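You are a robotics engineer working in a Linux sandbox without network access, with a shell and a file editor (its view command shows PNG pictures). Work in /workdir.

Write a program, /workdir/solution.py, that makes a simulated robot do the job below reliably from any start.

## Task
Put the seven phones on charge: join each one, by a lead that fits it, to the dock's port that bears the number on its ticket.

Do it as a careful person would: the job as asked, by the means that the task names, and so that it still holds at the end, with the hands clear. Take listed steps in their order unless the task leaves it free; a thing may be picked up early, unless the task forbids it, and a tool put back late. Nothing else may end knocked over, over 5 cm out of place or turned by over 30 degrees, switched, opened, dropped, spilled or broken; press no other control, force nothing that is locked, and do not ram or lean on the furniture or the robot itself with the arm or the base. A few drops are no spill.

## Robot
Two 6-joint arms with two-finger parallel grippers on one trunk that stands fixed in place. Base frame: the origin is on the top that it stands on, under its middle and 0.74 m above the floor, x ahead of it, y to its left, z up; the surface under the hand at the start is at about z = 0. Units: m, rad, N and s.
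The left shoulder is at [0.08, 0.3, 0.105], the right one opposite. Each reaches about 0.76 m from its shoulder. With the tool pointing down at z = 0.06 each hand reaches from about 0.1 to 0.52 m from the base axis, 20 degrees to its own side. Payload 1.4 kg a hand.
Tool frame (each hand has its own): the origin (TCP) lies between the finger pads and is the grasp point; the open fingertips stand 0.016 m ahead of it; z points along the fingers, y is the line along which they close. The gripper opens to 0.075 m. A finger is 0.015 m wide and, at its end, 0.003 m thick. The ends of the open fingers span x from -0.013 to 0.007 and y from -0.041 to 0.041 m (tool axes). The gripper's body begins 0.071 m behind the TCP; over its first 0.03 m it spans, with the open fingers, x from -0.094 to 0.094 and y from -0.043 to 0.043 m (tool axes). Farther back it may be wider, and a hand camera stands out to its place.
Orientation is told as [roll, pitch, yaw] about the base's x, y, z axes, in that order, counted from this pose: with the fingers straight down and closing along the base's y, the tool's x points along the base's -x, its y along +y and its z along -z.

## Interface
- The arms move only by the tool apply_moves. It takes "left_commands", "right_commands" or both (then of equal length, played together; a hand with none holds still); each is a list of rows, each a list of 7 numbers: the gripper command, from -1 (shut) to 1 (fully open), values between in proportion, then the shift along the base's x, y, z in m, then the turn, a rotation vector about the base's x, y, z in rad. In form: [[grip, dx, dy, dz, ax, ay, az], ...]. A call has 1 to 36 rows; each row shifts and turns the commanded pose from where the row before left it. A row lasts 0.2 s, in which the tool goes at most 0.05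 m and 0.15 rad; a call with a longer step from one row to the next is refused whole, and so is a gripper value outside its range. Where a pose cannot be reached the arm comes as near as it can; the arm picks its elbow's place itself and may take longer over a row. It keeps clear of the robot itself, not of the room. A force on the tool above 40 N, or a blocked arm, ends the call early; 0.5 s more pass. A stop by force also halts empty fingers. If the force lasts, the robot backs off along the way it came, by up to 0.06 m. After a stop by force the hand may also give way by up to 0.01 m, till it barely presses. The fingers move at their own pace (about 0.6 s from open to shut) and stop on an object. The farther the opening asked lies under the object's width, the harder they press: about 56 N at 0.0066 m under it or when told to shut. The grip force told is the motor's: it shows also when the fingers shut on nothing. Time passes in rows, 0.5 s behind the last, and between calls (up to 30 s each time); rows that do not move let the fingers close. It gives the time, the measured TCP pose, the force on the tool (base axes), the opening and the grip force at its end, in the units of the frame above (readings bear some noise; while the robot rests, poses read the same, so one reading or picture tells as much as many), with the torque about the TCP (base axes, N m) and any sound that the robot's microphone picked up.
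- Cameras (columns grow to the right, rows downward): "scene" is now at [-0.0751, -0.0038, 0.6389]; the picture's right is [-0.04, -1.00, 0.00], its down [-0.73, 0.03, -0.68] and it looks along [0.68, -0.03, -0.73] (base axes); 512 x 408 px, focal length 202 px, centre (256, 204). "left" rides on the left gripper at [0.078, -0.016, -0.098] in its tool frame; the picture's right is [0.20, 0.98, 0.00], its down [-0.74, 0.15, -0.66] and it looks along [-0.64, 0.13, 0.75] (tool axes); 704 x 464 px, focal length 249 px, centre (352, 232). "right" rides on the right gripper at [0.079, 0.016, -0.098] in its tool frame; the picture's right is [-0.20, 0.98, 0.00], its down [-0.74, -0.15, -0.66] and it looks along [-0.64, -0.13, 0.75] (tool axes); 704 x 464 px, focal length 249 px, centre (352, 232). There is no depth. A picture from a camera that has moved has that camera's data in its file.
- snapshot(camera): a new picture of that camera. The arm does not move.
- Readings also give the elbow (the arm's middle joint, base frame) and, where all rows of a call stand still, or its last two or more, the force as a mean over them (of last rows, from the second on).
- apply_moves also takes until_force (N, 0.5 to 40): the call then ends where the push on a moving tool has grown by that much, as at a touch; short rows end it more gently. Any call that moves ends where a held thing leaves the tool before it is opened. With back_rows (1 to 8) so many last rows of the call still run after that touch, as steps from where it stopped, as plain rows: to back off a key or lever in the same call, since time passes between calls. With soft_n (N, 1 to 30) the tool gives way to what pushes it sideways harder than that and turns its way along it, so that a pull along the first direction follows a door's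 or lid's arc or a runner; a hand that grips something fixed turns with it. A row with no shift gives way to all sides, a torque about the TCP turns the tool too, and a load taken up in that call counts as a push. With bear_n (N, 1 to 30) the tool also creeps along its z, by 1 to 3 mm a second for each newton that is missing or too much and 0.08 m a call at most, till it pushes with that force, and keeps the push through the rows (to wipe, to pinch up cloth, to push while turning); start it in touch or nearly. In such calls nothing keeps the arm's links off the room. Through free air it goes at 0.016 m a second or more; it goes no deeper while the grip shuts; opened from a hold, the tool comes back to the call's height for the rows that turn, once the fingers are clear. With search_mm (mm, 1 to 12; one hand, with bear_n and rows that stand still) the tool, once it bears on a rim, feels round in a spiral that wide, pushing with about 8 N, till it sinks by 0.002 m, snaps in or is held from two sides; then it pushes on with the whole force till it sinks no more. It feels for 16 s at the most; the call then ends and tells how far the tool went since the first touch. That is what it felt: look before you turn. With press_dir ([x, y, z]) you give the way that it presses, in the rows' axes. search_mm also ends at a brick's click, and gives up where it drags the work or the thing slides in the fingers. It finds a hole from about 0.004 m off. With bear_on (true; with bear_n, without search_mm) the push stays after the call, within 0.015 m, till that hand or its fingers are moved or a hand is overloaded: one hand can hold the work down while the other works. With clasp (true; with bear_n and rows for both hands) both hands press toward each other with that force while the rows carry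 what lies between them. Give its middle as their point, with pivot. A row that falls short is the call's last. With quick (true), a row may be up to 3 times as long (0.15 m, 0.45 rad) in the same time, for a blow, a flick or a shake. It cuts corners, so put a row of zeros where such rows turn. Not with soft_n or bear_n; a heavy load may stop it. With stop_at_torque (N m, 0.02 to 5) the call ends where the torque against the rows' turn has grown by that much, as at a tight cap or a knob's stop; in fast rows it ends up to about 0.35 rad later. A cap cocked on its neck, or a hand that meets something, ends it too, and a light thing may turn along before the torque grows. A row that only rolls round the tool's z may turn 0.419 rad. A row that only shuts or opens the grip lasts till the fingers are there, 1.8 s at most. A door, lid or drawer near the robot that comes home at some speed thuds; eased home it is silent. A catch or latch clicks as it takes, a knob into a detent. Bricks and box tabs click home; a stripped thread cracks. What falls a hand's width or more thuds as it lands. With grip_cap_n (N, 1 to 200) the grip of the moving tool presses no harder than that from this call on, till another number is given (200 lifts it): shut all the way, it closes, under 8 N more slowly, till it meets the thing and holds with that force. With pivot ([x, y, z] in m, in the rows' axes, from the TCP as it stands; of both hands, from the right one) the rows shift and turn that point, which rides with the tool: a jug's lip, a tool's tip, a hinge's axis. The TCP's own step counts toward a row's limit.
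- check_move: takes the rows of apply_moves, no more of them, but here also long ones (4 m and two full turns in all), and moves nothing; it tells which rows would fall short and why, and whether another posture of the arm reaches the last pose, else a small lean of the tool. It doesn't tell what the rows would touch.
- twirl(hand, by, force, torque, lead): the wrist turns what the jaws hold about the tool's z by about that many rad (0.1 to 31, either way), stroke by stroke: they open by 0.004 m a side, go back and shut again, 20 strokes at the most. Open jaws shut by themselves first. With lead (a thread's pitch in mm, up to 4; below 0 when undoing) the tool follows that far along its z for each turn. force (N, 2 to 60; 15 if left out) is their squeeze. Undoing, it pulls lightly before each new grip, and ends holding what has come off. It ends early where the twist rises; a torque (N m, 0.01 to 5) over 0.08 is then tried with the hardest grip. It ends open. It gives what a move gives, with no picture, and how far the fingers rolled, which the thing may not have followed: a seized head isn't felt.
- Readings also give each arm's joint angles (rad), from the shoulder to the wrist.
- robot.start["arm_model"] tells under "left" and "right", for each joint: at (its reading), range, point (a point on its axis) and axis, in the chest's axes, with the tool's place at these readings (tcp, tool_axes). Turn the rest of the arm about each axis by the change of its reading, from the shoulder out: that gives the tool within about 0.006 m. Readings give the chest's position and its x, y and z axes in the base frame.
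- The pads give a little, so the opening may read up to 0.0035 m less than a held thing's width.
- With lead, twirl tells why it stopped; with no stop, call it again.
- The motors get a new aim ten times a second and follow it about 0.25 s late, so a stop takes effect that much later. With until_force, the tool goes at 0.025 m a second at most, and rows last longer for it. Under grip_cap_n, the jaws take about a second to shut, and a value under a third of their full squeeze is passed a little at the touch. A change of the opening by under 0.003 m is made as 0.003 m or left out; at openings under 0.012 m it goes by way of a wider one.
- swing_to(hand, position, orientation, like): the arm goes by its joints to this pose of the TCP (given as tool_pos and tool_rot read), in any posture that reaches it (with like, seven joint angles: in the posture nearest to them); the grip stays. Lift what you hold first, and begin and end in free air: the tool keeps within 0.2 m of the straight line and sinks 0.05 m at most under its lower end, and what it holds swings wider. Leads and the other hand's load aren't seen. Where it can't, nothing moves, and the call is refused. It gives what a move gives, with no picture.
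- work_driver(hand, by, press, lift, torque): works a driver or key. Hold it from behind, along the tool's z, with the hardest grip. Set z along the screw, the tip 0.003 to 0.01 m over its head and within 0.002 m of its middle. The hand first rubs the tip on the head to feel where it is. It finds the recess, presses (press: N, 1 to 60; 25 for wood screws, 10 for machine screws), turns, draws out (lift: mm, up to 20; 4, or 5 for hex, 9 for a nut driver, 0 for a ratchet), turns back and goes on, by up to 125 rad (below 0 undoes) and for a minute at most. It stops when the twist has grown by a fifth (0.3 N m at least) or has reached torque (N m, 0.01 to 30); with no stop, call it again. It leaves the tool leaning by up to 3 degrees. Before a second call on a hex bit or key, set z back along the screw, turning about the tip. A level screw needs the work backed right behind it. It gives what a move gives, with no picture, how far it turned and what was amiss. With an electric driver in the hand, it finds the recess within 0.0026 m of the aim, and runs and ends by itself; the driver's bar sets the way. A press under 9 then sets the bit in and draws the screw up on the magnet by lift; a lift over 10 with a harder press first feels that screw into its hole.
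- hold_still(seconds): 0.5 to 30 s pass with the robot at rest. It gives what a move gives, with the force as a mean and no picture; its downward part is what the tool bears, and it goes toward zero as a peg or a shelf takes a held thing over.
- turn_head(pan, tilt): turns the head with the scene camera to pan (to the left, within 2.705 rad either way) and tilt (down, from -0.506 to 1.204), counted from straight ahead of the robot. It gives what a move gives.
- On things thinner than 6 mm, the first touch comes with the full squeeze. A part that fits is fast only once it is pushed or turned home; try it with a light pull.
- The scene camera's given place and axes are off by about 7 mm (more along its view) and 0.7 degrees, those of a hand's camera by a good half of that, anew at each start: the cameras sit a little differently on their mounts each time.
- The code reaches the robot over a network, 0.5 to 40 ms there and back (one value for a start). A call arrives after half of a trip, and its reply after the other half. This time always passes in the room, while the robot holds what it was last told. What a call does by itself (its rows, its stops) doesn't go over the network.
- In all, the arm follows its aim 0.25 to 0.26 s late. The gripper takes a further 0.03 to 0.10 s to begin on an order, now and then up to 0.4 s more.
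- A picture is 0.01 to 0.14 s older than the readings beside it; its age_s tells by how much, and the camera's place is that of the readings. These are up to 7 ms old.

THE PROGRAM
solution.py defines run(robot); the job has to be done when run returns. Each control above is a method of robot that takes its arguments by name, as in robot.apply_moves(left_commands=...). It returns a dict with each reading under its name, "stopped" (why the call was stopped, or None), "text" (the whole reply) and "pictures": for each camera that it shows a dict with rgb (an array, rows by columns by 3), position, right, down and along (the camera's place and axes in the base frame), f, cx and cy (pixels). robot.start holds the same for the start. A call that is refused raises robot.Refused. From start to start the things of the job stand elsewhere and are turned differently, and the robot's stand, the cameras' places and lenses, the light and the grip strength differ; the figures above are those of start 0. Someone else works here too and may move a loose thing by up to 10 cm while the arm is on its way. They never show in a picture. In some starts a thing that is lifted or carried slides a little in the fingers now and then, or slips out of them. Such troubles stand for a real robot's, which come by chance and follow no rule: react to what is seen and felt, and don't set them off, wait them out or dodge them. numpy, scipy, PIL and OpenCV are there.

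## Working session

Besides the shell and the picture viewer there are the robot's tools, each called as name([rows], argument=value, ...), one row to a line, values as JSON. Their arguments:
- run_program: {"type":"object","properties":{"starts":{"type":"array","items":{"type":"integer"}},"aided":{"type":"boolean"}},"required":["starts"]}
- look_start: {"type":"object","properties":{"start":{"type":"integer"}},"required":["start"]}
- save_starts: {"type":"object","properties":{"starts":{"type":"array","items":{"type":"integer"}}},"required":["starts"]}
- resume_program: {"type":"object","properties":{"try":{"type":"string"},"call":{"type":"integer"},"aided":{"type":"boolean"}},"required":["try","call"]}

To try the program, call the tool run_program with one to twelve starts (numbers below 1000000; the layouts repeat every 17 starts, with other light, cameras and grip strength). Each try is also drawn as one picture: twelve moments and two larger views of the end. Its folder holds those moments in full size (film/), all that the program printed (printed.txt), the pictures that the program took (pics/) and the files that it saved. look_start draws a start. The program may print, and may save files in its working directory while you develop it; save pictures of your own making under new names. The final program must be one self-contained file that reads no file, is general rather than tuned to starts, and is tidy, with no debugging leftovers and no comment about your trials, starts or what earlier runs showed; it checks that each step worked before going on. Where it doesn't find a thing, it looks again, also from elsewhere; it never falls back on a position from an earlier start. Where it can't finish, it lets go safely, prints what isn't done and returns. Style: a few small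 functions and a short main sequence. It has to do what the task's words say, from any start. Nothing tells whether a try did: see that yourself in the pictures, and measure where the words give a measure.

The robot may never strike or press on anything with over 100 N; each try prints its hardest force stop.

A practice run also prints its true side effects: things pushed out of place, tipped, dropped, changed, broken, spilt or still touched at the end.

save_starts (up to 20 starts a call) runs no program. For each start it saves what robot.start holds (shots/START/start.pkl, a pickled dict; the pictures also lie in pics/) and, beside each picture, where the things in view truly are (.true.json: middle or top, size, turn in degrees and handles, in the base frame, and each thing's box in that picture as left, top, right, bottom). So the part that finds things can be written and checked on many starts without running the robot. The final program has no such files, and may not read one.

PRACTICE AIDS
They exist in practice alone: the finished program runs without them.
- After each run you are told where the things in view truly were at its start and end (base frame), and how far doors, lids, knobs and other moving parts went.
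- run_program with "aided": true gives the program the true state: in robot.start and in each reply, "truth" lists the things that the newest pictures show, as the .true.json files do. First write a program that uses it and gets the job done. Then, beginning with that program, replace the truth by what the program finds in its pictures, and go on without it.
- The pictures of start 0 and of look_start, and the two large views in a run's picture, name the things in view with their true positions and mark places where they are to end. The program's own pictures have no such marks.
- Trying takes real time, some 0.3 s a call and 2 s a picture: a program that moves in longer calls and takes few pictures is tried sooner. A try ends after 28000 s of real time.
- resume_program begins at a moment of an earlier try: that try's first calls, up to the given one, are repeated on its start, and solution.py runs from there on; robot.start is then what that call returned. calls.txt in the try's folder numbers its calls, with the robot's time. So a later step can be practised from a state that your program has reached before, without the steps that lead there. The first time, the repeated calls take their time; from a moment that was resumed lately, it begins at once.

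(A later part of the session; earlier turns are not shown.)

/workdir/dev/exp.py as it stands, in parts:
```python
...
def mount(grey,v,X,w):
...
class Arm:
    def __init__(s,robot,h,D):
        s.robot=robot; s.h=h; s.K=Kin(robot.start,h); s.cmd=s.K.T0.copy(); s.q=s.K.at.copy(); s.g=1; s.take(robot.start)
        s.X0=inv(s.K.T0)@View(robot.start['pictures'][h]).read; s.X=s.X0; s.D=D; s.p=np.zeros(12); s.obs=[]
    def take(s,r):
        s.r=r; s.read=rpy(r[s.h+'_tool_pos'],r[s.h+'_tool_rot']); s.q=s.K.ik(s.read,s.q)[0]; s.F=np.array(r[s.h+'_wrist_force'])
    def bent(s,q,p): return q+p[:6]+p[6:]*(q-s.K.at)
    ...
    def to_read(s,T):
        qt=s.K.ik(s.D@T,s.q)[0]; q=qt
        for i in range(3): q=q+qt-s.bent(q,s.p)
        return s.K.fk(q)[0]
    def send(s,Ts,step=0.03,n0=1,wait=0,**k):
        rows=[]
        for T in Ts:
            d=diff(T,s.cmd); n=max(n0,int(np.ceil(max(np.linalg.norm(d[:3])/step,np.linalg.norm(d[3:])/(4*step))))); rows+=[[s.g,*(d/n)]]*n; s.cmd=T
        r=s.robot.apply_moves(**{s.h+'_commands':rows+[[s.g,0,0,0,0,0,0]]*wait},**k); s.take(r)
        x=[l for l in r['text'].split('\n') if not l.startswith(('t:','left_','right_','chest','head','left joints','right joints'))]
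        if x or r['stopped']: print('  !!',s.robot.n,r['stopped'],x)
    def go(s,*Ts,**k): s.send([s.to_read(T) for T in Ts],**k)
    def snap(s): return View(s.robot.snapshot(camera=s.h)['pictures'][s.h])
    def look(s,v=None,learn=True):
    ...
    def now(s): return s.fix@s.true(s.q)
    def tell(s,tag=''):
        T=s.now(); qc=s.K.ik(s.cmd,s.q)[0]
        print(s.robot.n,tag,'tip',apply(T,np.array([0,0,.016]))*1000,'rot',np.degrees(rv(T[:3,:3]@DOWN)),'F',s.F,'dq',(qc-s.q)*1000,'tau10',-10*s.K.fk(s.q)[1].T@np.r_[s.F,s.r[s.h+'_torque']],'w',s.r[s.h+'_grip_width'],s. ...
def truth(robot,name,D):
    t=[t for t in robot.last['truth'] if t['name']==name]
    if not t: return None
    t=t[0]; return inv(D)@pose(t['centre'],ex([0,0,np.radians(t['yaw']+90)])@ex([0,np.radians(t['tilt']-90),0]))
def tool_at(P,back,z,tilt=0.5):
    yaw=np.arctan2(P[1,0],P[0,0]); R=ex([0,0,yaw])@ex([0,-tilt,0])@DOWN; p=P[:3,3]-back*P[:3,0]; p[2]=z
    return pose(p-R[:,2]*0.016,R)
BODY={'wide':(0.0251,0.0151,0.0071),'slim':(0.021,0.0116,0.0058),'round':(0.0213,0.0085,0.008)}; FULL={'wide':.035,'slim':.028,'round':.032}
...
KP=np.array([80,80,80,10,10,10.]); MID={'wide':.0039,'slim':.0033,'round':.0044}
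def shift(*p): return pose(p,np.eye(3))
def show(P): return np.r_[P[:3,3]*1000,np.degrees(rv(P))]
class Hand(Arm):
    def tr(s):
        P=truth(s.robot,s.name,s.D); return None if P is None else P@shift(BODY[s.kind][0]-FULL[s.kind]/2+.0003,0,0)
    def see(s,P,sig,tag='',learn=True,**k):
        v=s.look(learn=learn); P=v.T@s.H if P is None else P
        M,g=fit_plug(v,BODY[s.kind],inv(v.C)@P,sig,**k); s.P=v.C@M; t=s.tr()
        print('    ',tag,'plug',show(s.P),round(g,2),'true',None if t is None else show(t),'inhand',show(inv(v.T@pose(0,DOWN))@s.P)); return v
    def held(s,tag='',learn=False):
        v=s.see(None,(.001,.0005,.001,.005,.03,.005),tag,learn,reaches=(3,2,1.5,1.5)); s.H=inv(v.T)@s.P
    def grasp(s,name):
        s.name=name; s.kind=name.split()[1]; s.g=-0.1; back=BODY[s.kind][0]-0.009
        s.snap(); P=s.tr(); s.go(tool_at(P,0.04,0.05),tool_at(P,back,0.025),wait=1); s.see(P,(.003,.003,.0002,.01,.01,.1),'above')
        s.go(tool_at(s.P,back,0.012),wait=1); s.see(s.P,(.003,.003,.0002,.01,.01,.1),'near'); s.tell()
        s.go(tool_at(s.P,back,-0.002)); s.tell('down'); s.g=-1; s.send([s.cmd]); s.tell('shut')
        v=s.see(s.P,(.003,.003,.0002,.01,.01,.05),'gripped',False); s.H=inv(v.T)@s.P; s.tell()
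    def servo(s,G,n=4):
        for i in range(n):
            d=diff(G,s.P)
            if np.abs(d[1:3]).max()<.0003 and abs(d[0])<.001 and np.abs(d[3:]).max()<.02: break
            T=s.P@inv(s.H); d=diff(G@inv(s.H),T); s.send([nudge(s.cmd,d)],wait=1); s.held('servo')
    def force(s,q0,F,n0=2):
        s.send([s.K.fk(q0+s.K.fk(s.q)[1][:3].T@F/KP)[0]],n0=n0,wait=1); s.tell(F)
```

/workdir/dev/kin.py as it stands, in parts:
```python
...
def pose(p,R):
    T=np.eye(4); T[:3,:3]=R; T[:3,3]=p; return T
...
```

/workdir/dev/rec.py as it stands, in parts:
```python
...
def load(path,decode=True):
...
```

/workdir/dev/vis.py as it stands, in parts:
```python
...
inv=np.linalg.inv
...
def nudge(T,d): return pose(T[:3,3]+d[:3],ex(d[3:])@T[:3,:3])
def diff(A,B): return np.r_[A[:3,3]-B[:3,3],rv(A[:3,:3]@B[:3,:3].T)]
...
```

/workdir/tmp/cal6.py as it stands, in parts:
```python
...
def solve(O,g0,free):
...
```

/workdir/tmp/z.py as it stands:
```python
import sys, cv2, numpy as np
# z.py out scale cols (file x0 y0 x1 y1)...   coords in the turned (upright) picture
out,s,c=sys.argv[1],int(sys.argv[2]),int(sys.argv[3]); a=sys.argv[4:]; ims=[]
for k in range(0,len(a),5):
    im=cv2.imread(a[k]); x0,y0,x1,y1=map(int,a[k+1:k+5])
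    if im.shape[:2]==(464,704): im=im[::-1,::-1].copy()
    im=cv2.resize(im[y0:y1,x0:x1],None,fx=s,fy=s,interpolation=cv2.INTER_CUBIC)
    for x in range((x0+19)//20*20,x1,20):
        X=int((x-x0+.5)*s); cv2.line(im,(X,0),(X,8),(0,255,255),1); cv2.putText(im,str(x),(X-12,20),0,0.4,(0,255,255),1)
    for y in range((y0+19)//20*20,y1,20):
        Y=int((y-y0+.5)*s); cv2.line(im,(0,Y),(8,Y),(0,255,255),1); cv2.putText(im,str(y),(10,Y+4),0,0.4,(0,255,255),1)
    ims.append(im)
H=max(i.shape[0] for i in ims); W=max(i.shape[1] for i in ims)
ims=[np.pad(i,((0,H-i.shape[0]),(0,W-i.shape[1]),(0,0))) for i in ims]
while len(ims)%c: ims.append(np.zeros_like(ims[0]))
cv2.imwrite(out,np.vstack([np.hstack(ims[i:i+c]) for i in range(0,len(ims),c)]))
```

```bash
cd /workdir && cat > tmp/p.sh <<'E'
grep -v -e '  look' -e "None \['stops so" $1/printed.txt | sed 's/  */ /g; s/tau10 \[[^]]*\]//; s/\[ /[/g; s/ \]/]/g' | cut -c1-${2:-150}
E
for s in 0 9; do sh tmp/p.sh runs/007_start$s | sed -n '3,9p;13,32p' | grep -v -e '^2[57] ' -e '^ [12] plug'; done; d=runs/007_start13/pics; ls $d | grep png | tr '\n' ' ' | sed 's/_left.png//g'; python3 tmp/z.py tmp/a.png 4 3 $d/013_left.png 280 200 400 340 $d/015_left.png 280 200 400 340 $d/037_left.png 280 200 400 340 $d/062_left.png 280 200 400 340 $d/070_left.png 280 200 400 340 $d/082_left.png 280 200 400 340
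```

```text
 near plug [-58.7 203. 4. -0. -0.4 14.1] 0.89 true [-58.6 202.9 4. 0. 0. 15.] inhand [10. 1. -31.8 0.2 28.5 -0.7]
9 tip [-73.8 198. 12.6] rot [3.3 -28.7 14.5] F [1. -0.4 0.] dq [0.8 7.2 -2.3 -0.8 0.9 -3.]  w 0.0341 0.1
10 down tip [-74. 198.1 1.2] rot [3.3 -28.8 13.9] F [1.8 -0.9 4.2] dq [-1.3 10.2 4.8 -12. -2.5 -6.]  w 0.0343 0.1
11 shut tip [-74.3 198. 1.] rot [3.5 -28.8 13.5] F [-0.2 0.2 3.3] dq [-3.9 9.9 4.4 -12.2 -4.6 -1.5]  w 0.0148 56.0
 gripped plug [-56.3 203.8 3.9 -0.1 -0.6 14.] 0.71 true [-58.6 202.9 4. 0. 0. 15.] inhand [17.7 0.7 -24.1 -0.5 27.5 0.1]
12 tip [-74.8 198.7 2.6] rot [3.8 -27.9 13.7] F [-0.2 0.2 3.3] dq [-3.9 9.9 4.4 -12.2 -4.6 -1.5]  w 0.0148 56.0
 front plug [-24.3 217.7 18.4 0.3 3.4 -0.] 0.56 true [-26.3 218. 20.3 0. -2. 1.] inhand [17.4 0.5 -23.9 -0.5 30.5 0.1]
 servo plug [-15. 221. 21.5 -0.1 0.2 -0.4] 0.61 true [-14.3 221. 21.7 -0. 2. 1.] inhand [15.6 0.1 -21.8 -0.6 30.9 -0.3]
22 tip [-31. 220.9 18.1] rot [0.4 -30.7 0.] F [-0.5 0.9 -0.6] dq [5.2 -4.4 -5. 2.1 10.5 5.6]  w 0.0148 55.7
23 tip [-27.2 220.7 20.4] rot [0.3 -31. 0.] F [-1.2 0.6 0.4] dq [4.4 3.8 -5.8 -0.1 10.2 4.9]  w 0.0148 56.0
 touch plug [-11.8 219.7 24.3 -0.2 -0. -0.5] 0.65 true [-11.3 220. 24.7 -0. 2. 1.] inhand [15.3 -0. -21.4 -0.7 31. -0.4]
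29 [4, 0, 0] tip [-26.4 221.8 21.3] rot [0.9 -31. -0.] F [-5. 0.4 0.3] dq [-0.1 -2.7 -13. -93.6 15.5 7.1]  w 0.0148 56.1
 4 plug [-12.6 219.9 25. 0.4 0.3 -1.] 0.7 true [-11.3 220.9 24.7 0. 2. 0.] inhand [14.8 -0.3 -20.8 -0.7 31.1 -0.7]
31 [7, 0, 0] tip [-26.6 220.7 22.] rot [0.9 -31.1 -0.4] F [-7.2 0.1 0.5] dq [-3.1 -3.1 -24.9 -155.9 26.5 9.7]  w 0.0148 56.0
 7 plug [-12.9 219.8 25.1 0.5 0.3 -1.2] 0.71 true [-11.3 220.9 24.7 0. 2. 0.] inhand [14.6 -0.4 -20.6 -0.8 31.2 -0.9]
33 [10, 0, 0] tip [-26.7 220.8 21.7] rot [1.1 -31. -0.5] F [-11.1 1.6 -0.6] dq [-7. -7.1 -33.7 -220.6 35.5 11.8]  w 0.0148 56.5
 10 plug [-12.9 220. 25.2 0.6 0.3 -1.5] 0.61 true [-11.3 220.9 24.7 0. 2. 0.] inhand [14.5 -0.4 -20.4 -0.8 31.2 -0.9]
35 [14, 0, 0] tip [-26.2 221. 22.1] rot [0.9 -31.3 -0.8] F [-14.4 1.2 1.8] dq [-9.7 -6.6 -54.6 -295. 50.9 16.2]  w 0.0148 56.2
 14 plug [-12.4 219.9 25.1 0.7 0.1 -1.7] 0.59 true [-11.3 220.9 24.7 0. 2. 0.] inhand [14.7 -0.5 -20.7 -0.8 31.2 -1.1]
37 [18, 0, 0] tip [-26.4 221. 21.7] rot [1.4 -31.5 -0.8] F [-20.4 2.3 1.1] dq [-17.1 -7.7 -72.3 -373.7 56.8 16.1]  w 0.0148 56.0
 18 plug [-12.3 220.2 25.3 1. -0. -1.9] 0.62 true [-10.3 220.9 24.7 0. 2. 0.] inhand [14.7 -0.4 -20.6 -0.8 31.2 -1.1]
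 !! 39 stopped in row 3 (left hand): the arm was blocked (hand on something outside); the commanded pose is now the measured one ['stops so far: 1', '
39 [22, 0, 0] tip [-46.5 222.7 14.2] rot [1.6 -26.8 -2.] F [-1.1 0.4 -0.1] dq [-24.7 -10.8 -89.6 -532.3 88.1 21.]  w 0.0148 56.2
 near plug [-25.1 200.1 4. 0.4 -0.3 -14.1] 0.85 true [-24.5 200.2 4. 0. 0. -14.] inhand [9. -3.8 -31.3 -0.3 28.8 -2.8]
9 tip [-38.8 206.7 13.2] rot [-2.8 -28.9 -11.] F [0.1 0.2 0.5] dq [2.8 2.7 1.5 1.9 3.5 9.3]  w 0.0333 0.2
10 down tip [-39.2 206.4 4.5] rot [-3.2 -29. -13.1] F [-0.9 -1.4 5.] dq [0.7 12.8 10. -18.6 -8.7 -7.4]  w 0.0333 0.0
11 shut tip [-39.5 206.8 3.] rot [-3. -28.8 -13.5] F [-1.7 0.5 2.6] dq [0.2 9.4 9.2 -17.6 -9.2 -1.5]  w 0.0148 51.2
 gripped plug [-24.7 198.5 3.9 0.5 0.8 -14.6] 0.48 true [-23.5 203.2 4. 0. 0. -14.] inhand [15.2 -4. -23.3 -0.4 29.9 -0.9]
12 tip [-39.8 206.2 3.1] rot [-3. -29. -13.6] F [-1.7 0.5 2.6] dq [0.2 9.4 9.2 -17.6 -9.2 -1.5]  w 0.0148 51.2
 front plug [-32.6 -35.3 23.4 -0.4 0.9 -0.4] 0.41 true [-33.3 -30.8 23.9 -0. 1. 1.] inhand [15.2 -4.1 -23.6 -0.4 31. -0.9]
 servo plug [-30.7 -35.7 17.6 -0.1 1.2 -0.5] 0.46 true [-31.3 -31.8 17.9 -0. 1. 1.] inhand [15.4 -3.9 -23.9 -0.3 31.1 -1.1]
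 !! 19 None ["left hand out of reach, approached as far as the arm can: row 1 (row 1: the arm can't take that pose from this posture; short by 0.019 m
 servo plug [-27.6 -35.9 18.4 -0.2 0.9 -0.4] 0.45 true [-28.3 -31.8 18.9 -0. 1. 1.] inhand [15.5 -4. -24.1 -0.3 31.1 -1.2]
 !! 21 None ["left hand out of reach, approached as far as the arm can: row 1 (row 1: the arm can't take that pose from this posture; short by 0.016 m
 servo plug [-27.5 -35.9 18.5 -0.1 0.8 -0.4] 0.4 true [-28.3 -31.8 18.9 -0. 1. 1.] inhand [15.5 -4. -24.2 -0.3 31. -1.2]
22 tip [-44.5 -32. 17.5] rot [-0. -30.1 0.9] F [-0.5 0. 0.] dq [-44.7 36.9 0. -81.5 55.2 -40.9]  w 0.0148 50.8
23 tip [-43.3 -27.7 8.] rot [1.1 -29.5 0.5] F [2. -2.2 -2.1] dq [-44.1 21.3 -0. -87.8 53.5 -39.4]  w 0.0148 50.7
 touch plug [-27.4 -30.9 7.1 1.2 1.3 -0.5] 0.54 true [-28.3 -26.8 7. 0. 0. 1.] inhand [15.2 -4. -23.7 -0.2 31.1 -1.2]
29 [4, 0, 0] tip [-55.7 19.9 5.6] rot [-0. -33.6 3.] F [-1.2 1.1 0.3] dq [-44.5 -391.4 883.2 -556.1 60.1 -42.9]  w 0.0148 50.8
 4 plug [-38.9 17.3 5.5 -0.6 1.3 1.8] 0.48 true [-39.3 21.5 6.4 -0.1 4. 3.] inhand [14.3 -3.8 -25.4 -0. 34.9 -1.1]
31 [7, 0, 0] tip [-39.7 23.5 7.5] rot [-0.2 -36.6 4.9] F [0.7 -1. -0.4] dq [-42.7 -404.7 897.8 -560.9 58.9 -41.5]  w 0.0148 50.9
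 7 plug [-22.1 21.2 8.3 -1.3 -2.1 3.7] 0.41 true [-23.4 24.6 9. -0.2 7. 4.] inhand [14.9 -3.6 -25.7 -0. 34.3 -0.8]
33 [10, 0, 0] tip [-26.4 27.5 13.2] rot [-0.2 -38.6 6.5] F [0.3 -2. 0.2] dq [-42.4 -400.9 894.5 -576.3 59.9 -40.7]  w 0.0148 51.5
 10 plug [-8.6 25.6 15.8 -1.6 -7.6 5.1] 0.51 true [-10.4 29.9 13.8 -0.5 9. 6.] inhand [15.9 -3.7 -24.8 -0.1 31.1 -0.9]
35 [14, 0, 0] tip [-25.1 28.2 12.3] rot [-0.6 -39. 6.6] F [-4.1 -1. -0.3] dq [-58.4 -414.3 913.8 -627.8 98.4 -34.9]  w 0.0148 51.2
 14 plug [-8.6 25.7 15.8 -2. -8.4 5.] 0.54 true [-10.5 29.9 13.6 -0.5 10. 6.] inhand [15.9 -3.6 -24.6 -0.1 30.9 -1.]
000 000_right.png 000_scene.png 002 004 005 008 010 013 015 018 020 022 024 026 029 031 033 035 037 040 042 044 046 049 051 055 058 060 062 065 068 070 072 074 076 078 081 083 085 087 089 092 094 096 098 101 103 107 [ WARN:0@0.077] global loadsave.cpp:275 findDecoder imread_('runs/007_start13/pics/082_left.png'): can't open/read file: check file path/integrity
Traceback (most recent call last):
  File "/workdir/tmp/z.py", line 6, in <module>
    if im.shape[:2]==(464,704): im=im[::-1,::-1].copy()
       ^^^^^^^^
AttributeError: 'NoneType' object has no attribute 'shape'
```

View /workdir/tmp/a.png

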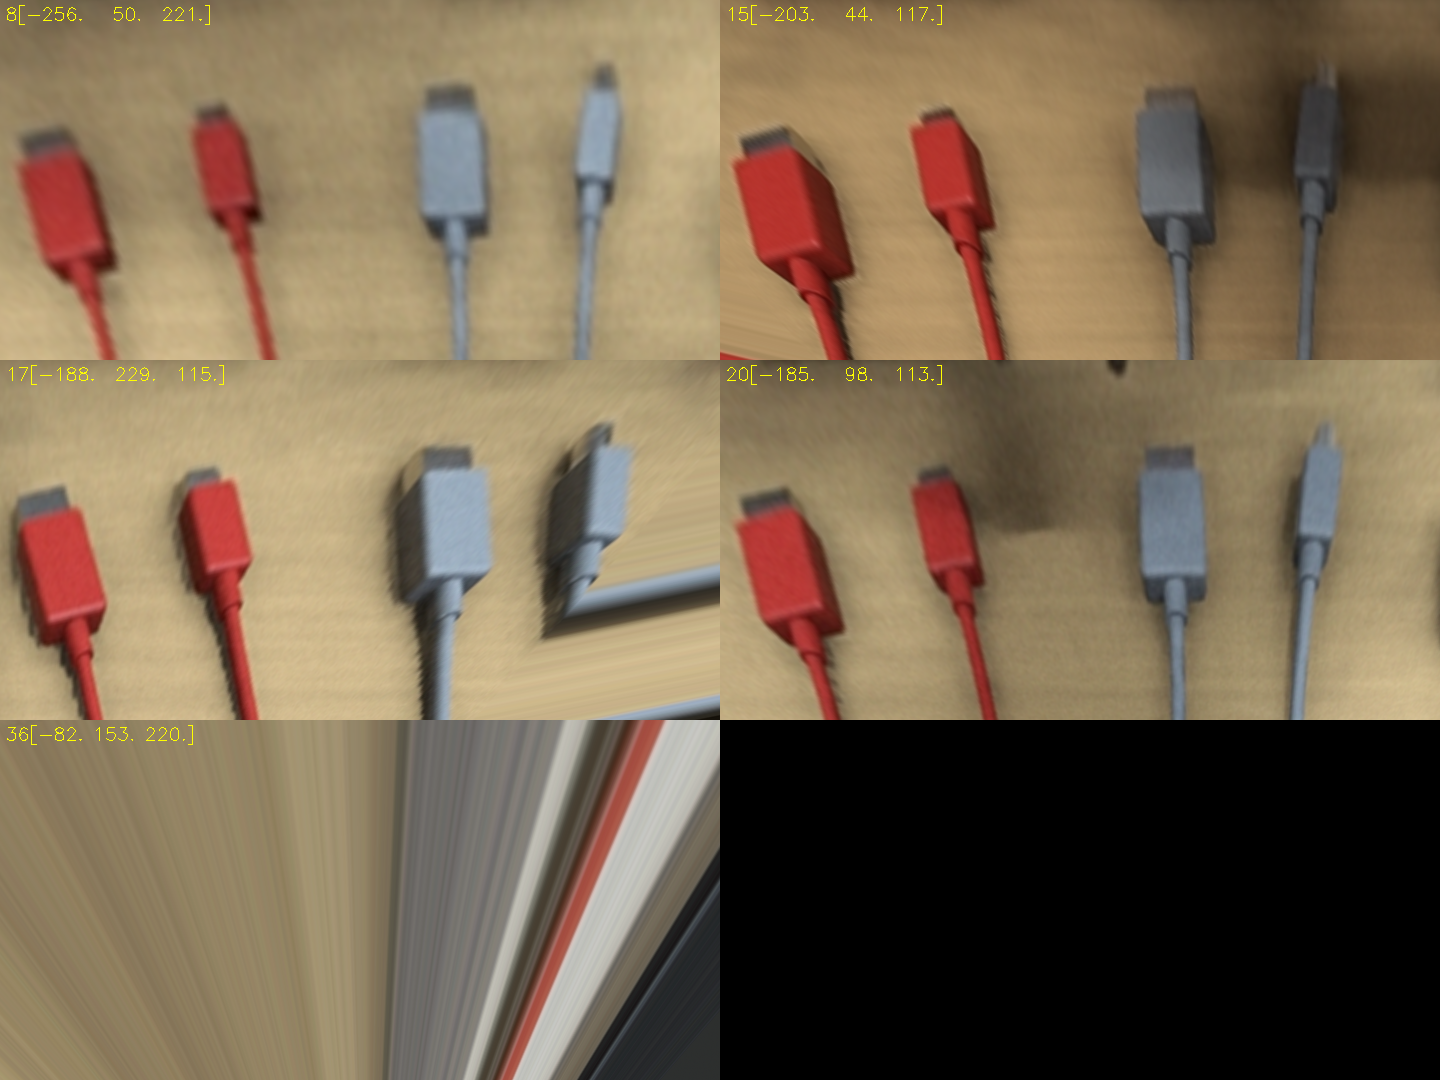

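```bash
cd /workdir && d=runs/007_start13/pics; python3 tmp/z.py tmp/a.png 4 3 $d/013_left.png 280 220 400 350 $d/015_left.png 280 220 400 350 $d/037_left.png 280 220 400 350 $d/065_left.png 280 220 400 350 $d/074_left.png 280 220 400 350 $d/087_left.png 280 220 400 350
```

```text
(no output)
```

View /workdir/tmp/a.png

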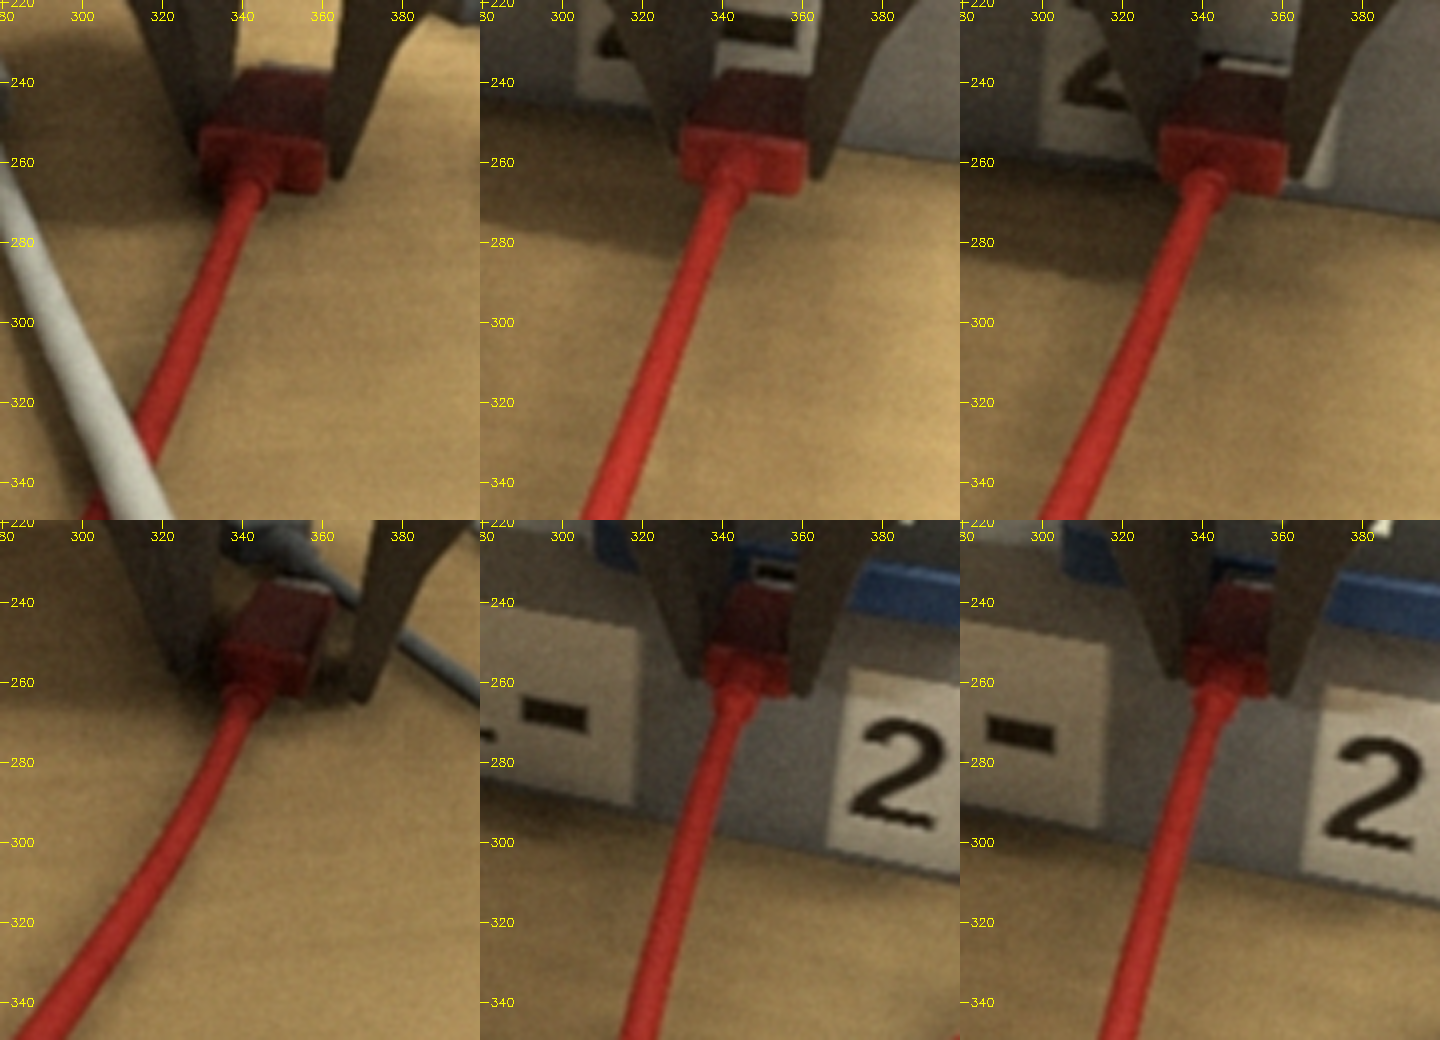

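```bash
cd /workdir && cat > tmp/fr.py <<'E'
import sys; sys.path.insert(0,'dev')
from exp import *; from rec import load
for d in sys.argv[1:]:
  L=load(d+'/log.pkl',False); S=L[0][2]
  for h in ('left','right'):
    K=Kin(S,h); cmd=K.T0.copy(); q=K.at.copy(); R=[]
    for n,k,r in L[1:]:
        if n!='apply_moves': continue
        if r['stopped'] or h+' hand out of reach' in r['text']: break
        rows=k.get(h+'_commands')
        if rows is None: continue
        for row in rows: cmd=nudge(cmd,np.array(row[1:]))
        q1=K.ik(rpy(r[h+'_tool_pos'],r[h+'_tool_rot']),q)[0]; qc=K.ik(cmd,q1)[0]
        if np.linalg.norm(r[h+'_wrist_force'])<3.5 and np.abs(qc-q1).max()<.02: R.append((q1-q,qc-q1))
        q=q1
    if len(R)<5: continue
    R=np.array(R)*1000; print(d,h,len(R))
    for j in range(6):
        print('   j',j+1,'+',R[R[:,0,j]>3,1,j][:9].round(1),'-',R[R[:,0,j]<-3,1,j][:9].round(1))
E
python3 tmp/fr.py runs/005_start0 runs/004_start9 runs/004_start13 | sed 's/  */ /g'; sed -n '30,75p' runs/005_start0/printed.txt | grep -v -e look -e seen | sed 's/  */ /g; s/tau10.*//; s/F \[[^]]*\]//' | head -30
```

```text
runs/005_start0 left 52
 j 1 + [4.2 3.1 3.6 4.3] - [1.5 4.9 1.9]
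 j 2 + [ 7. -2.7 3.5 15.4 7.6 3. 2.2] - [-2.8 -2.2]
 j 3 + [ 7.1 7.1 13.1 3.4 4.7 0.7] - [-9.3 -3.3 -1.7 0.9 -3.5 -3.8 -3.3]
 j 4 + [ 9.2 6.3 -0.3 0.8 -1.2] - [-4.1 -9.2 -5.1 -9.7 -1.7 -4.9 -3.5 -3.7]
 j 5 + [ 1.9 4.8 -0.8 -1.9] - [-6.5 -1.9]
 j 6 + [ 5. 9.1 10. 7.8] - [-1.5 18.3 3.2]
runs/004_start9 left 13
 j 1 + [ 1.5 -2.2 -0.3 1. 2.1 1.6] - [-5.4 -7. -6.1 -4.8 -5.9 -2.3 -2.1]
 j 2 + [ 7.2 -2. 8.5 5.1 8.6 -0.6] - [-0.8 5.8 4. -4.5 -7.5 -4.9 -3.4]
 j 3 + [ -1.7 -11.6 2.3 3.7 5.4 1.9] - [-11. 5.8 -0.3 -3.8 -5.9 -7.6 12.4]
 j 4 + [ 7.4 -5.4 -7.2 4. 2.9 5.3 -9.6] - [ 3.6 4.7 1.5 -0.6 -0.7 -2.5]
 j 5 + [0.3 2.2 2.7 3.7 6.5 0.6 1.3 2. 3.8] - [-8.3 -3. -5.7 -4.9]
 j 6 + [ 3.8 1.1 2.8 -0.2 2.3 4.2 2.2 8. ] - [ -6.7 -11.5 -4.9 -1.8 -1.2]
runs/004_start9 right 13
 j 1 + [-1. -3.4 0.1 1. 1.3 3.5] - [ 2.5 -2.4 -2.8 -0.5 5.2 0.1 -6.6]
 j 2 + [ 3.6 1.9 10.1 8.4 -0.1 4.3 7.4] - [ 2.8 6.4 -10.2 -2.6 1.7 -12.1]
 j 3 + [ -3. -10.5 8.1 0.7 -1.2 -16.2] - [ -5.8 -3.6 -6.3 -3.1 -6.3 4.7 -15.9]
 j 4 + [ 6.8 7.3 1.6 9.6 -0.6] - [-8.5 -0.1 -6.7 -8. -2.3 -0.7 6. 18.2]
 j 5 + [ 1.2 -1.2 3.4 -5.1 -0.6 0.3 -4.6] - [-3.6 -2.8 -6.7 -7.1 -1.6 -1.4]
 j 6 + [ -2.6 1.3 -12. -1.6 2.9] - [ 3.9 -1.9 -4.6 -2.3 5.2 -3.4 -4.2]
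runs/004_start13 left 10
 j 1 + [-2.5 6.2 -1.2 0.7] - [-5.7 -3.1 -1.7 -3.1 -4.5 -1.2]
 j 2 + [ 6.8 10.4 11.1 2.2 2.4] - [ -7.1 -1.5 -7.9 -12.8 -0.7]
 j 3 + [ 7.8 -7.4 11.9 3.4 -1.4] - [-17.9 -7.5 -11.9 -1. 9.4]
 j 4 + [12.4 0.5 1.6] - [-1.9 4.2 -6.5 5.6 2.7 -6.9]
 j 5 + [ 2.2 5.6 1.8 4.1 -0. -0.6 5.7] - [-10.8 -5.2 -5.4]
 j 6 + [-1.2 7.6 0.7 0.1 2. 5. ] - [-6.8 -4.9 -4.2 -1. ]
runs/004_start13 right 11
 j 1 + [-0.1 6.1 -2. 3.7 -5.1] - [-10.6 -0.5 0.3 -1.3 1.1 -4.1]
 j 2 + [ 5.2 16.5 8.3 7.1] - [-3. 2. 1.5 -3.8 -2.9 -4.1]
 j 3 + [ -1.5 -2.4 -12.8 -2.9 0.3 -15.6] - [ -1.9 -12.7 -14.5 -5.7 -18.5]
 j 4 + [ 1.2 2.5 12.2 6.3 16.7] - [5.7 4.5 6.2 6.1 1.4 6.2]
 j 5 + [2.5 9.5 5. 2.9] - [-7.1 1.3 -1.1 -8.4 -2.8 -3.5]
 j 6 + [ 0.6 10.4 -4.2 5. -3.3] - [-13.7 -4.1 -0.6 -0.9 0.6 -3.7]
 true plug [-53.7 184.9 4. ] [ 0. 0. 10.]
26 (1, 1) tip [-44.5 231. 19.2] rot [ 0.3 -28.5 -1.4]  dq [ 0. 7. -1. -9.9 -2.9 1.6] 
27 (1, 1) tip [-43.7 231.7 19.4] rot [ 0.3 -28.6 -1.3]  dq [ 0.3 6.2 -0.1 -8.3 -4.2 0.4] 
28 (1, 1) tip [-43.7 232.6 19.4] rot [ 0.3 -28.6 -1.3]  dq [ 0.9 6.4 -0.3 -8.2 -3.9 1. ] 
29 (1, 1) tip [-43.5 233.1 19.5] rot [ 0.3 -28.6 -1.3]  dq [ 0.5 5.7 1. -8.7 -4.1 0.6] 
31 (1, -1) tip [-43.3 233.1 18.9] rot [ 0.3 -28.7 -1.4]  dq [ 2.4 5.4 -0. -7.3 -3.1 2.2] 
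32 (1, -1) tip [-42.6 232.2 18.2] rot [ 0.2 -28.8 -1.5]  dq [ 2.4 3. -1.2 -1.7 -2.5 4.2] 
33 (1, -1) tip [-42.6 232.2 18.2] rot [ 0.1 -28.8 -1.5]  dq [ 5.6 4. -2.5 -0.8 1.2 6.9] 
34 (1, -1) tip [-43. 231.3 17.7] rot [ 0.2 -28.8 -1.6]  dq [ 3.6 4.1 -4.6 0.9 -0.8 6.9] 
36 (1, -1) tip [-41.7 233.2 17.1] rot [ 0. -30.3 -1.5]  dq [ 6.9 5.5 -5.8 3.3 2.5 10. ] 
37 (1, -1) tip [-41.8 231.8 17.7] rot [ 0. -30.3 -1.5]  dq [ 4.3 5.9 -4. 1. 1.1 7.8] 
38 (1, -1) tip [-41.5 230.5 17.5] rot [ -0. -30.3 -1.7]  dq [ 3.5 4.5 -3.5 2.1 2.7 8.8] 
39 (1, -1) tip [-41.3 230.1 17.6] rot [ -0. -30.3 -1.7]  dq [ 4.6 4.2 -2.8 1.7 3.3 9.7] 
41 (1, 1) tip [-41.6 229.9 18.5] rot [ 0.1 -28.9 -1.4]  dq [ 2.7 3.9 -1.9 0.9 1.3 6.4] 
42 (1, 1) tip [-41.4 230.6 18.5] rot [ 0.1 -28.9 -1.4]  dq [ 2.9 3.1 -1.1 0.8 1.3 6.6] 
43 (1, 1) tip [-41.6 231.2 18.5] rot [ 0.1 -28.9 -1.3]  dq [ 2.1 3.7 -1.7 0.7 -0.1 4.2] 
44 (1, 1) tip [-41.5 231.5 18.5] rot [ 0.1 -28.9 -1.3]  dq [ 0.9 3. -0.8 0.5 -0.7 3.2] 
46 (2, 1) tip [-42.1 230. 19. ] rot [ 0.1 -28.7 -1.4]  dq [ 1.6 1.8 -0.9 -0.3 -1. 1.8] 
47 (2, 1) tip [-42. 229.5 18.8] rot [ 0.1 -28.7 -1.5]  dq [ 0.5 -0.3 -2.1 3. -0.6 2.6] 
48 (2, 1) tip [-41.6 229.3 20.1] rot [ 0.1 -28.7 -1.5]  dq [ 0.5 -1. 0.9 0.8 -0.5 2.6] 
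49 (2, 1) tip [-42.5 229. 19.9] rot [ 0.1 -28.5 -1.6]  dq [-1.1 -2.4 0.1 -1.2 -0.5 2.4] 
51 (2, -1) tip [-42.1 230.6 18.9] rot [ 0.2 -28.6 -1.4]  dq [ 1.2 -1.7 1.1 -2.8 -0.3 2.6] 
52 (2, -1) tip [-41.7 230.3 19. ] rot [ 0.1 -28.7 -1.4]  dq [ 1.3 -0.5 2.3 -2.9 1.3 3.1] 
53 (2, -1) tip [-41.7 230.3 19.1] rot [ 0.1 -28.7 -1.4]  dq [ 1.3 0.7 4.4 -6.2 1.3 3.1] 
54 (2, -1) tip [-40.7 230.7 19.3] rot [ 0.1 -28.9 -1.3]  dq [ 1.9 1.8 5.6 -4.9 -1.3 2.4] 
56 (2, -1) tip [-40.6 229.6 19.3] rot [ 0. -28.9 -1.5]  dq [ 2.5 3.1 5.5 -3.5 1.1 4. ] 
57 (2, -1) tip [-40.6 229.5 19.3] rot [ 0.2 -28.8 -1.4]  dq [ 1.1 3.1 9. -8.7 -1.9 1.8] 
58 (2, -1) tip [-41.3 228.9 18.3] rot [ 0. -28.9 -1.5]  dq [-0.2 6.2 3.4 -3.7 0. 2.7] 
59 (2, -1) tip [-40.9 228.8 16.7] rot [ 0. -28.9 -1.5]  dq [-0.1 3.1 3.4 -0.6 0.1 2.8] 
61 (2, 1) tip [-40.9 229.7 17.1] rot [ 0. -28.9 -1.4]  dq [ 0.7 1.2 3.2 -0.4 0.9 3.2] 
```

```bash
cd /workdir && python3 - <<'E'
s=open('dev/exp.py').read()
s=s.replace("ex([0,np.radians(t['tilt']-90),0])","ex([0,np.radians(90-t['tilt']),0])")
s=s.replace("'left joints','right joints'))]","'left joints','right joints','stops so'))]\n        if r['stopped']: s.cmd=s.read; s.ff=np.zeros(6)")
s=s.replace("s.q=s.K.ik(s.read,s.q)[0]; s.F","q=s.K.ik(s.read,s.q)[0]; s.fr=np.clip(s.fr+(q-s.q)/.0015,-1,1); s.q=q; s.F")
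s=s.replace("s.g=1; s.take","s.g=1; s.fr=np.zeros(6); s.ff=np.zeros(6); s.take")
i=s.index("    def held(s")
s=s[:i]+'''    def held(s,tag='',learn=False):
        v=s.look(learn=learn); s.P=v.T@s.H; t=s.tr(); print('    ',tag,'plug',show(inv(s.G)@s.P),'true',None if t is None else show(inv(s.G)@t))
    def grasp(s,name,tilt=0.42):
        s.name=name; s.kind=name.split()[1]; s.g=-0.1; back=BODY[s.kind][0]-0.007
        s.snap(); P=s.tr(); s.go(tool_at(P,0.04,0.05,tilt),tool_at(P,back,0.025,tilt),wait=1); s.see(P,(.003,.003,.0002,.01,.01,.1),'above')
        s.go(tool_at(s.P,back,0.012,tilt),wait=1); s.see(s.P,(.003,.003,.0002,.01,.01,.1),'near'); s.tell()
        s.go(tool_at(s.P,back,-0.002,tilt)); s.tell('down'); s.g=-1; s.send([s.cmd]); s.tell('shut')
        v=s.look(learn=False); H=inv(v.T@pose(0,DOWN))@s.P; s.H=pose(0,DOWN)@pose(H[:3,3]*[1,0,1],ex(rv(H)*[0,1,0])); s.P=v.T@s.H; print('inhand',show(H))
    def step(s,P,F=(0,0,0),n0=1,tag='',**k):
        qt=s.K.ik(s.to_read(inv(s.fix)@P@inv(s.H)),s.q)[0]; d=qt-s.q; ff=s.K.fk(s.q)[1][:3].T@F/KP
        qc=s.K.ik(s.cmd,s.q)[0]+d+BAND*(np.clip(s.fr+d/.0015,-1,1)-s.fr)+ff-s.ff; s.ff=ff
        s.send([s.K.fk(qc)[0]],n0=n0,**k); print(s.robot.n,tag,'at',show(inv(s.G)@s.now()@s.H),'F',s.F)
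    def servo(s,G,n=4):
        for i in range(n):
            d=diff(G,s.P)
            if np.abs(d[1:3]).max()<.0005 and abs(d[0])<.001 and np.abs(d[3:]).max()<.02: break
            s.step(G,n0=2); s.held('servo')
    def force(s,F,dx=0,n0=2):
        Jm=s.K.fk(s.q)[1]; r=s.read[:3,:3]@s.H[:3,3]; ff=Jm.T@np.r_[F,np.cross(r,F)]/KP; qc=s.K.ik(s.cmd,s.q)[0]+ff-s.ff+np.linalg.solve(Jm,[dx,0,0,0,0,0]); s.ff=ff
        s.send([s.K.fk(qc)[0]],n0=n0,wait=1); print(s.robot.n,F,'at',show(inv(s.G)@s.now()@s.H),'F',s.F)
BAND=np.array([2.5,4,4,5,4,4])*1e-3
'''
open('dev/exp.py','w').write(s)
E
cat > solution.py <<'E'
import sys; sys.path.insert(0,'/workdir/dev')
from exp import *
import os
def run(robot):
    robot=Rec(robot); st=int(os.getcwd().split('start')[-1])
    D=pose((0.4582,{0:-.0099,9:-.1101,13:.0901,12:-.009}[st],0),np.eye(3)); a=Hand(robot,'left',D)
    vs=[]
    for y in (0.25,0.1):
        a.send([rpy((0.28,y+D[1,3],0.12),(0,-0.2,0))],wait=1); vs.append(a.snap())
    a.X=mount(np.max([v.grey for v in vs],0),vs[0],a.X0,0.075)
    for v in vs[::-1]: a.look(v)
    col='grey' if st in(12,13) else 'red'
    for name,goal in ((col+' wide plug',(0,.22 if col=='red' else .044,.021)),(('red slim plug',(-.0131,.264,.0635)) if col=='red' else ('grey round plug',(-.0131,.088,.0655)))):
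        print('=====',name); a.grasp(name); tip=FULL[a.kind]-BODY[a.kind][0]-.0003; a.G=G=shift(*goal)@shift(-tip,0,0)
        a.go(shift(-.02,0,.02)@a.P@inv(a.H),shift(-.03,0,0)@G@inv(a.H),shift(-.012,0,0)@G@inv(a.H),wait=1); a.held('front',True)
        a.servo(shift(-.005,0,0)@G)
        a.servo(shift(-.0025,0,0)@G,2)
        a.step(shift(.001,0,0)@G,n0=3); a.held('touch')
        for F,dx in ((1,0),(2,.002),(4,.002),(6,.002),(8,0),(10,0),(12,0),(14,0),(16,0),(8,0),(0,0),(-3,0),(0,0)):
            a.force([F,0,0],dx); a.held(F)
            if a.r['stopped']: break
        a.g=-.2; a.send([a.cmd]); P=a.P
        a.send([nudge(a.cmd,np.array([-.015,0,.025,0,0,0]))],wait=1); a.see(P,(.003,.003,.003,.01,.01,.01),'left')
        a.go(shift(-.12,-.03,.07)@P@inv(a.H))
    print('\n'*3000)
E
```

```text
(no output)
```

run_program(starts=[0,9,12,13], aided=true)

```text
start 0: the program ran to its end; ended at 72 s after 112 calls; force stops 0; side effects: none; picture: runs/008_start0/film.png
truly, at the start (base frame, m): white dock lead middle [0.201, 0.233, 0.002]; white wide plug middle [0.306, 0.244, 0.004], turned -95.0 degrees; white slim plug middle [0.303, 0.205, 0.004], turned -95.0 degrees; red dock lead middle [0.295, 0.15, 0.002]; red wide plug middle [0.392, 0.191, 0.004], turned -75.0 degrees; red slim plug middle [0.402, 0.152, 0.004], turned -78.0 degrees; grey dock lead middle [0.301, 0.078, 0.002]; grey wide plug middle [0.402, 0.095, 0.004], turned -88.0 degrees; grey round plug middle [0.409, 0.058, 0.005], turned -96.0 degrees; blue dock lead middle [0.285, -0.004, 0.003]; blue wide plug middle [0.389, 0.017, 0.004], turned -90.0 degrees; blue slim plug middle [0.39, -0.023, 0.004], turned -90.0 degrees; black dock lead middle [0.235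, -0.04, 0.002]; black wide plug middle [0.336, -0.009, 0.004], turned -84.0 degrees; yellow dock lead middle [0.279, -0.236, 0.003]; yellow wide plug middle [0.359, -0.172, 0.004], turned -71.0 degrees
truly, at the end (base frame, m): white dock lead middle [0.201, 0.233, 0.002]; white wide plug middle [0.306, 0.245, 0.004], turned -97.0 degrees; red dock lead middle [0.334, 0.228, 0.028]; red wide plug middle [0.427, 0.207, 0.004], turned -106.0 degrees; red slim plug middle [0.437, 0.254, 0.064], turned -90.0 degrees; grey dock lead middle [0.301, 0.078, 0.002]; grey wide plug middle [0.402, 0.095, 0.004], turned -88.0 degrees; grey round plug middle [0.409, 0.058, 0.005], turned -96.0 degrees; blue dock lead middle [0.285, -0.004, 0.003]; blue wide plug middle [0.389, 0.017, 0.004], turned -90.0 degrees; blue slim plug middle [0.39, -0.023, 0.004], turned -90.0 degrees; black dock lead middle [0.235, -0.04, 0.002]; black wide plug middle [0.336, -0.009, 0.004], turned -84.0 degrees; yellow dock lead middle [0.279, -0.236, 0.003]; yellow wide plug middle [0.359, -0.172, 0.004], turned -71.0 degrees; yellow round plug middle [0.389, -0.213, 0.005], turned -66.0 degrees

start 9: the program ran to its end; ended at 72 s after 112 calls; force stops 0; side effects: none; picture: runs/008_start9/film.png
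truly, at the start (base frame, m): white dock lead middle [0.246, 0.172, 0.002]; white wide plug middle [0.349, 0.201, 0.004], turned -86.0 degrees; white slim plug middle [0.352, 0.161, 0.004], turned -86.0 degrees; red dock lead middle [0.254, 0.093, 0.002]; red wide plug middle [0.359, 0.078, 0.004], turned -109.0 degrees; red slim plug middle [0.346, 0.039, 0.004], turned -110.0 degrees; grey dock lead middle [0.32, 0.095, 0.003]; grey wide plug middle [0.426, 0.092, 0.004], turned -104.0 degrees; grey round plug middle [0.419, 0.052, 0.005], turned -101.0 degrees; blue dock lead middle [0.255, -0.084, 0.002]; blue wide plug middle [0.36, -0.096, 0.004], turned -108.0 degrees; blue slim plug middle [0.349, -0.134, 0.004], turned -108.0 degrees; black dock lead middle [0.324, -0.244, 0.003]; black wide plug middle [0.411, -0.189, 0.004], turned -72.0 degrees; black slim plug middle [0.431, -0.225, 0.004], turned -73.0 degrees; yellow dock lead middle [0.233, -0.206, 0.002]
truly, at the end (base frame, m): white dock lead middle [0.246, 0.173, 0.002]; white wide plug middle [0.349, 0.201, 0.004], turned -86.0 degrees; white slim plug middle [0.352, 0.161, 0.004], turned -87.0 degrees; red dock lead middle [0.336, 0.154, 0.021]; red wide plug middle [0.409, 0.082, 0.004], turned -130.0 degrees; red slim plug middle [0.437, 0.154, 0.065], turned -90.0 degrees; grey dock lead middle [0.348, 0.11, 0.004]; grey wide plug middle [0.44, 0.089, 0.004], turned -124.0 degrees; grey round plug middle [0.435, 0.038, 0.005], turned -136.0 degrees; blue dock lead middle [0.255, -0.084, 0.002]; blue wide plug middle [0.36, -0.096, 0.004], turned -108.0 degrees; blue slim plug middle [0.349, -0.134, 0.004], turned -108.0 degrees; black dock lead middle [0.324, -0.244, 0.003]; black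 wide plug middle [0.411, -0.189, 0.004], turned -72.0 degrees; black slim plug middle [0.431, -0.225, 0.004], turned -73.0 degrees; yellow dock lead middle [0.233, -0.206, 0.002]

start 12: the program ran to its end; ended at 70 s after 112 calls; force stops 0; side effects: none; picture: runs/008_start12/film.png
truly, at the start (base frame, m): white dock lead middle [0.178, 0.137, 0.002]; white wide plug middle [0.282, 0.159, 0.004], turned -89.0 degrees; white slim plug middle [0.283, 0.119, 0.004], turned -89.0 degrees; red dock lead middle [0.322, 0.258, 0.002]; red wide plug middle [0.42, 0.22, 0.004], turned -123.0 degrees; red slim plug middle [0.399, 0.185, 0.004], turned -123.0 degrees; grey dock lead middle [0.251, 0.019, 0.002]; grey wide plug middle [0.356, 0.032, 0.004], turned -94.0 degrees; blue dock lead middle [0.32, 0.012, 0.006]; blue wide plug middle [0.424, 0.019, 0.004], turned -97.0 degrees; blue slim plug middle [0.42, -0.021, 0.004], turned -97.0 degrees; black dock lead middle [0.257, -0.057, 0.002]; black wide plug middle [0.363, -0.058, 0.004], turned -102.0 degrees; black slim plug middle [0.356, -0.098, 0.004], turned -102.0 degrees; yellow dock lead middle [0.283, -0.228, 0.002]; yellow wide plug middle [0.382, -0.189, 0.004], turned -80.0 degrees
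truly, at the end (base frame, m): white dock lead middle [0.178, 0.137, 0.002]; white wide plug middle [0.282, 0.159, 0.004], turned -89.0 degrees; white slim plug middle [0.282, 0.123, 0.004], turned -90.0 degrees; red dock lead middle [0.322, 0.258, 0.002]; red wide plug middle [0.42, 0.22, 0.004], turned -123.0 degrees; red slim plug middle [0.399, 0.185, 0.004], turned -123.0 degrees; grey dock lead middle [0.336, 0.086, 0.021]; grey wide plug middle [0.423, 0.049, 0.004], turned -125.0 degrees; grey round plug middle [0.439, 0.078, 0.067], turned -90.0 degrees; blue dock lead middle [0.373, 0.08, 0.017]; blue wide plug middle [0.442, 0.049, 0.01], turned -109.0 degrees; blue slim plug middle [0.448, 0.019, 0.007], turned -55.0 degrees; black dock lead middle [0.257, -0.057, 0.002]; black wide plug middle [0.363, -0.058, 0.004], turned -102.0 degrees; black slim plug middle [0.356, -0.098, 0.004], turned -102.0 degrees; yellow dock lead middle [0.283, -0.228, 0.002]

start 13: the program ran to its end; ended at 64 s after 100 calls; force stops 0; side effects: none; picture: runs/008_start13/film.png
truly, at the start (base frame, m): white dock lead middle [0.257, 0.336, 0.003]; white wide plug middle [0.354, 0.379, 0.004], turned -81.0 degrees; white slim plug middle [0.363, 0.339, 0.004], turned -78.0 degrees; red dock lead middle [0.241, 0.313, 0.004]; red wide plug middle [0.346, 0.294, 0.004], turned -112.0 degrees; red slim plug middle [0.33, 0.256, 0.004], turned -108.0 degrees; grey dock lead middle [0.325, 0.189, 0.002]; grey wide plug middle [0.415, 0.244, 0.004], turned -69.0 degrees; grey round plug middle [0.431, 0.208, 0.005], turned -69.0 degrees; blue dock lead middle [0.263, 0.044, 0.003]; blue wide plug middle [0.358, 0.095, 0.004], turned -73.0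 degrees; blue slim plug middle [0.365, 0.059, 0.004], turned -72.0 degrees; black dock lead middle [0.267, 0.016, 0.005]; black wide plug middle [0.372, 0.008, 0.004], turned -105.0 degrees; black slim plug middle [0.363, -0.03, 0.004], turned -101.0 degrees; yellow dock lead middle [0.295, -0.123, 0.002]
truly, at the end (base frame, m): white dock lead middle [0.257, 0.336, 0.003]; white wide plug middle [0.354, 0.379, 0.004], turned -81.0 degrees; white slim plug middle [0.363, 0.339, 0.004], turned -78.0 degrees; red dock lead middle [0.241, 0.313, 0.004]; red wide plug middle [0.346, 0.294, 0.004], turned -112.0 degrees; red slim plug middle [0.33, 0.256, 0.004], turned -108.0 degrees; grey dock lead middle [0.324, 0.135, 0.003]; grey wide plug middle [0.427, 0.13, 0.004], turned -97.0 degrees; grey round plug middle [0.408, 0.195, 0.005], turned -51.0 degrees; blue dock lead middle [0.263, 0.044, 0.003]; blue wide plug middle [0.358, 0.095, 0.004], turned -73.0 degrees; blue slim plug middle [0.365, 0.059, 0.004], turned -72.0 degrees; black dock lead middle [0.267, 0.016, 0.005]; black wide plug middle [0.372, 0.008, 0.004], turned -105.0 degrees; black slim plug middle [0.363, -0.03, 0.004], turned -101.0 degrees; yellow dock lead middle [0.295, -0.123, 0.002]
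```

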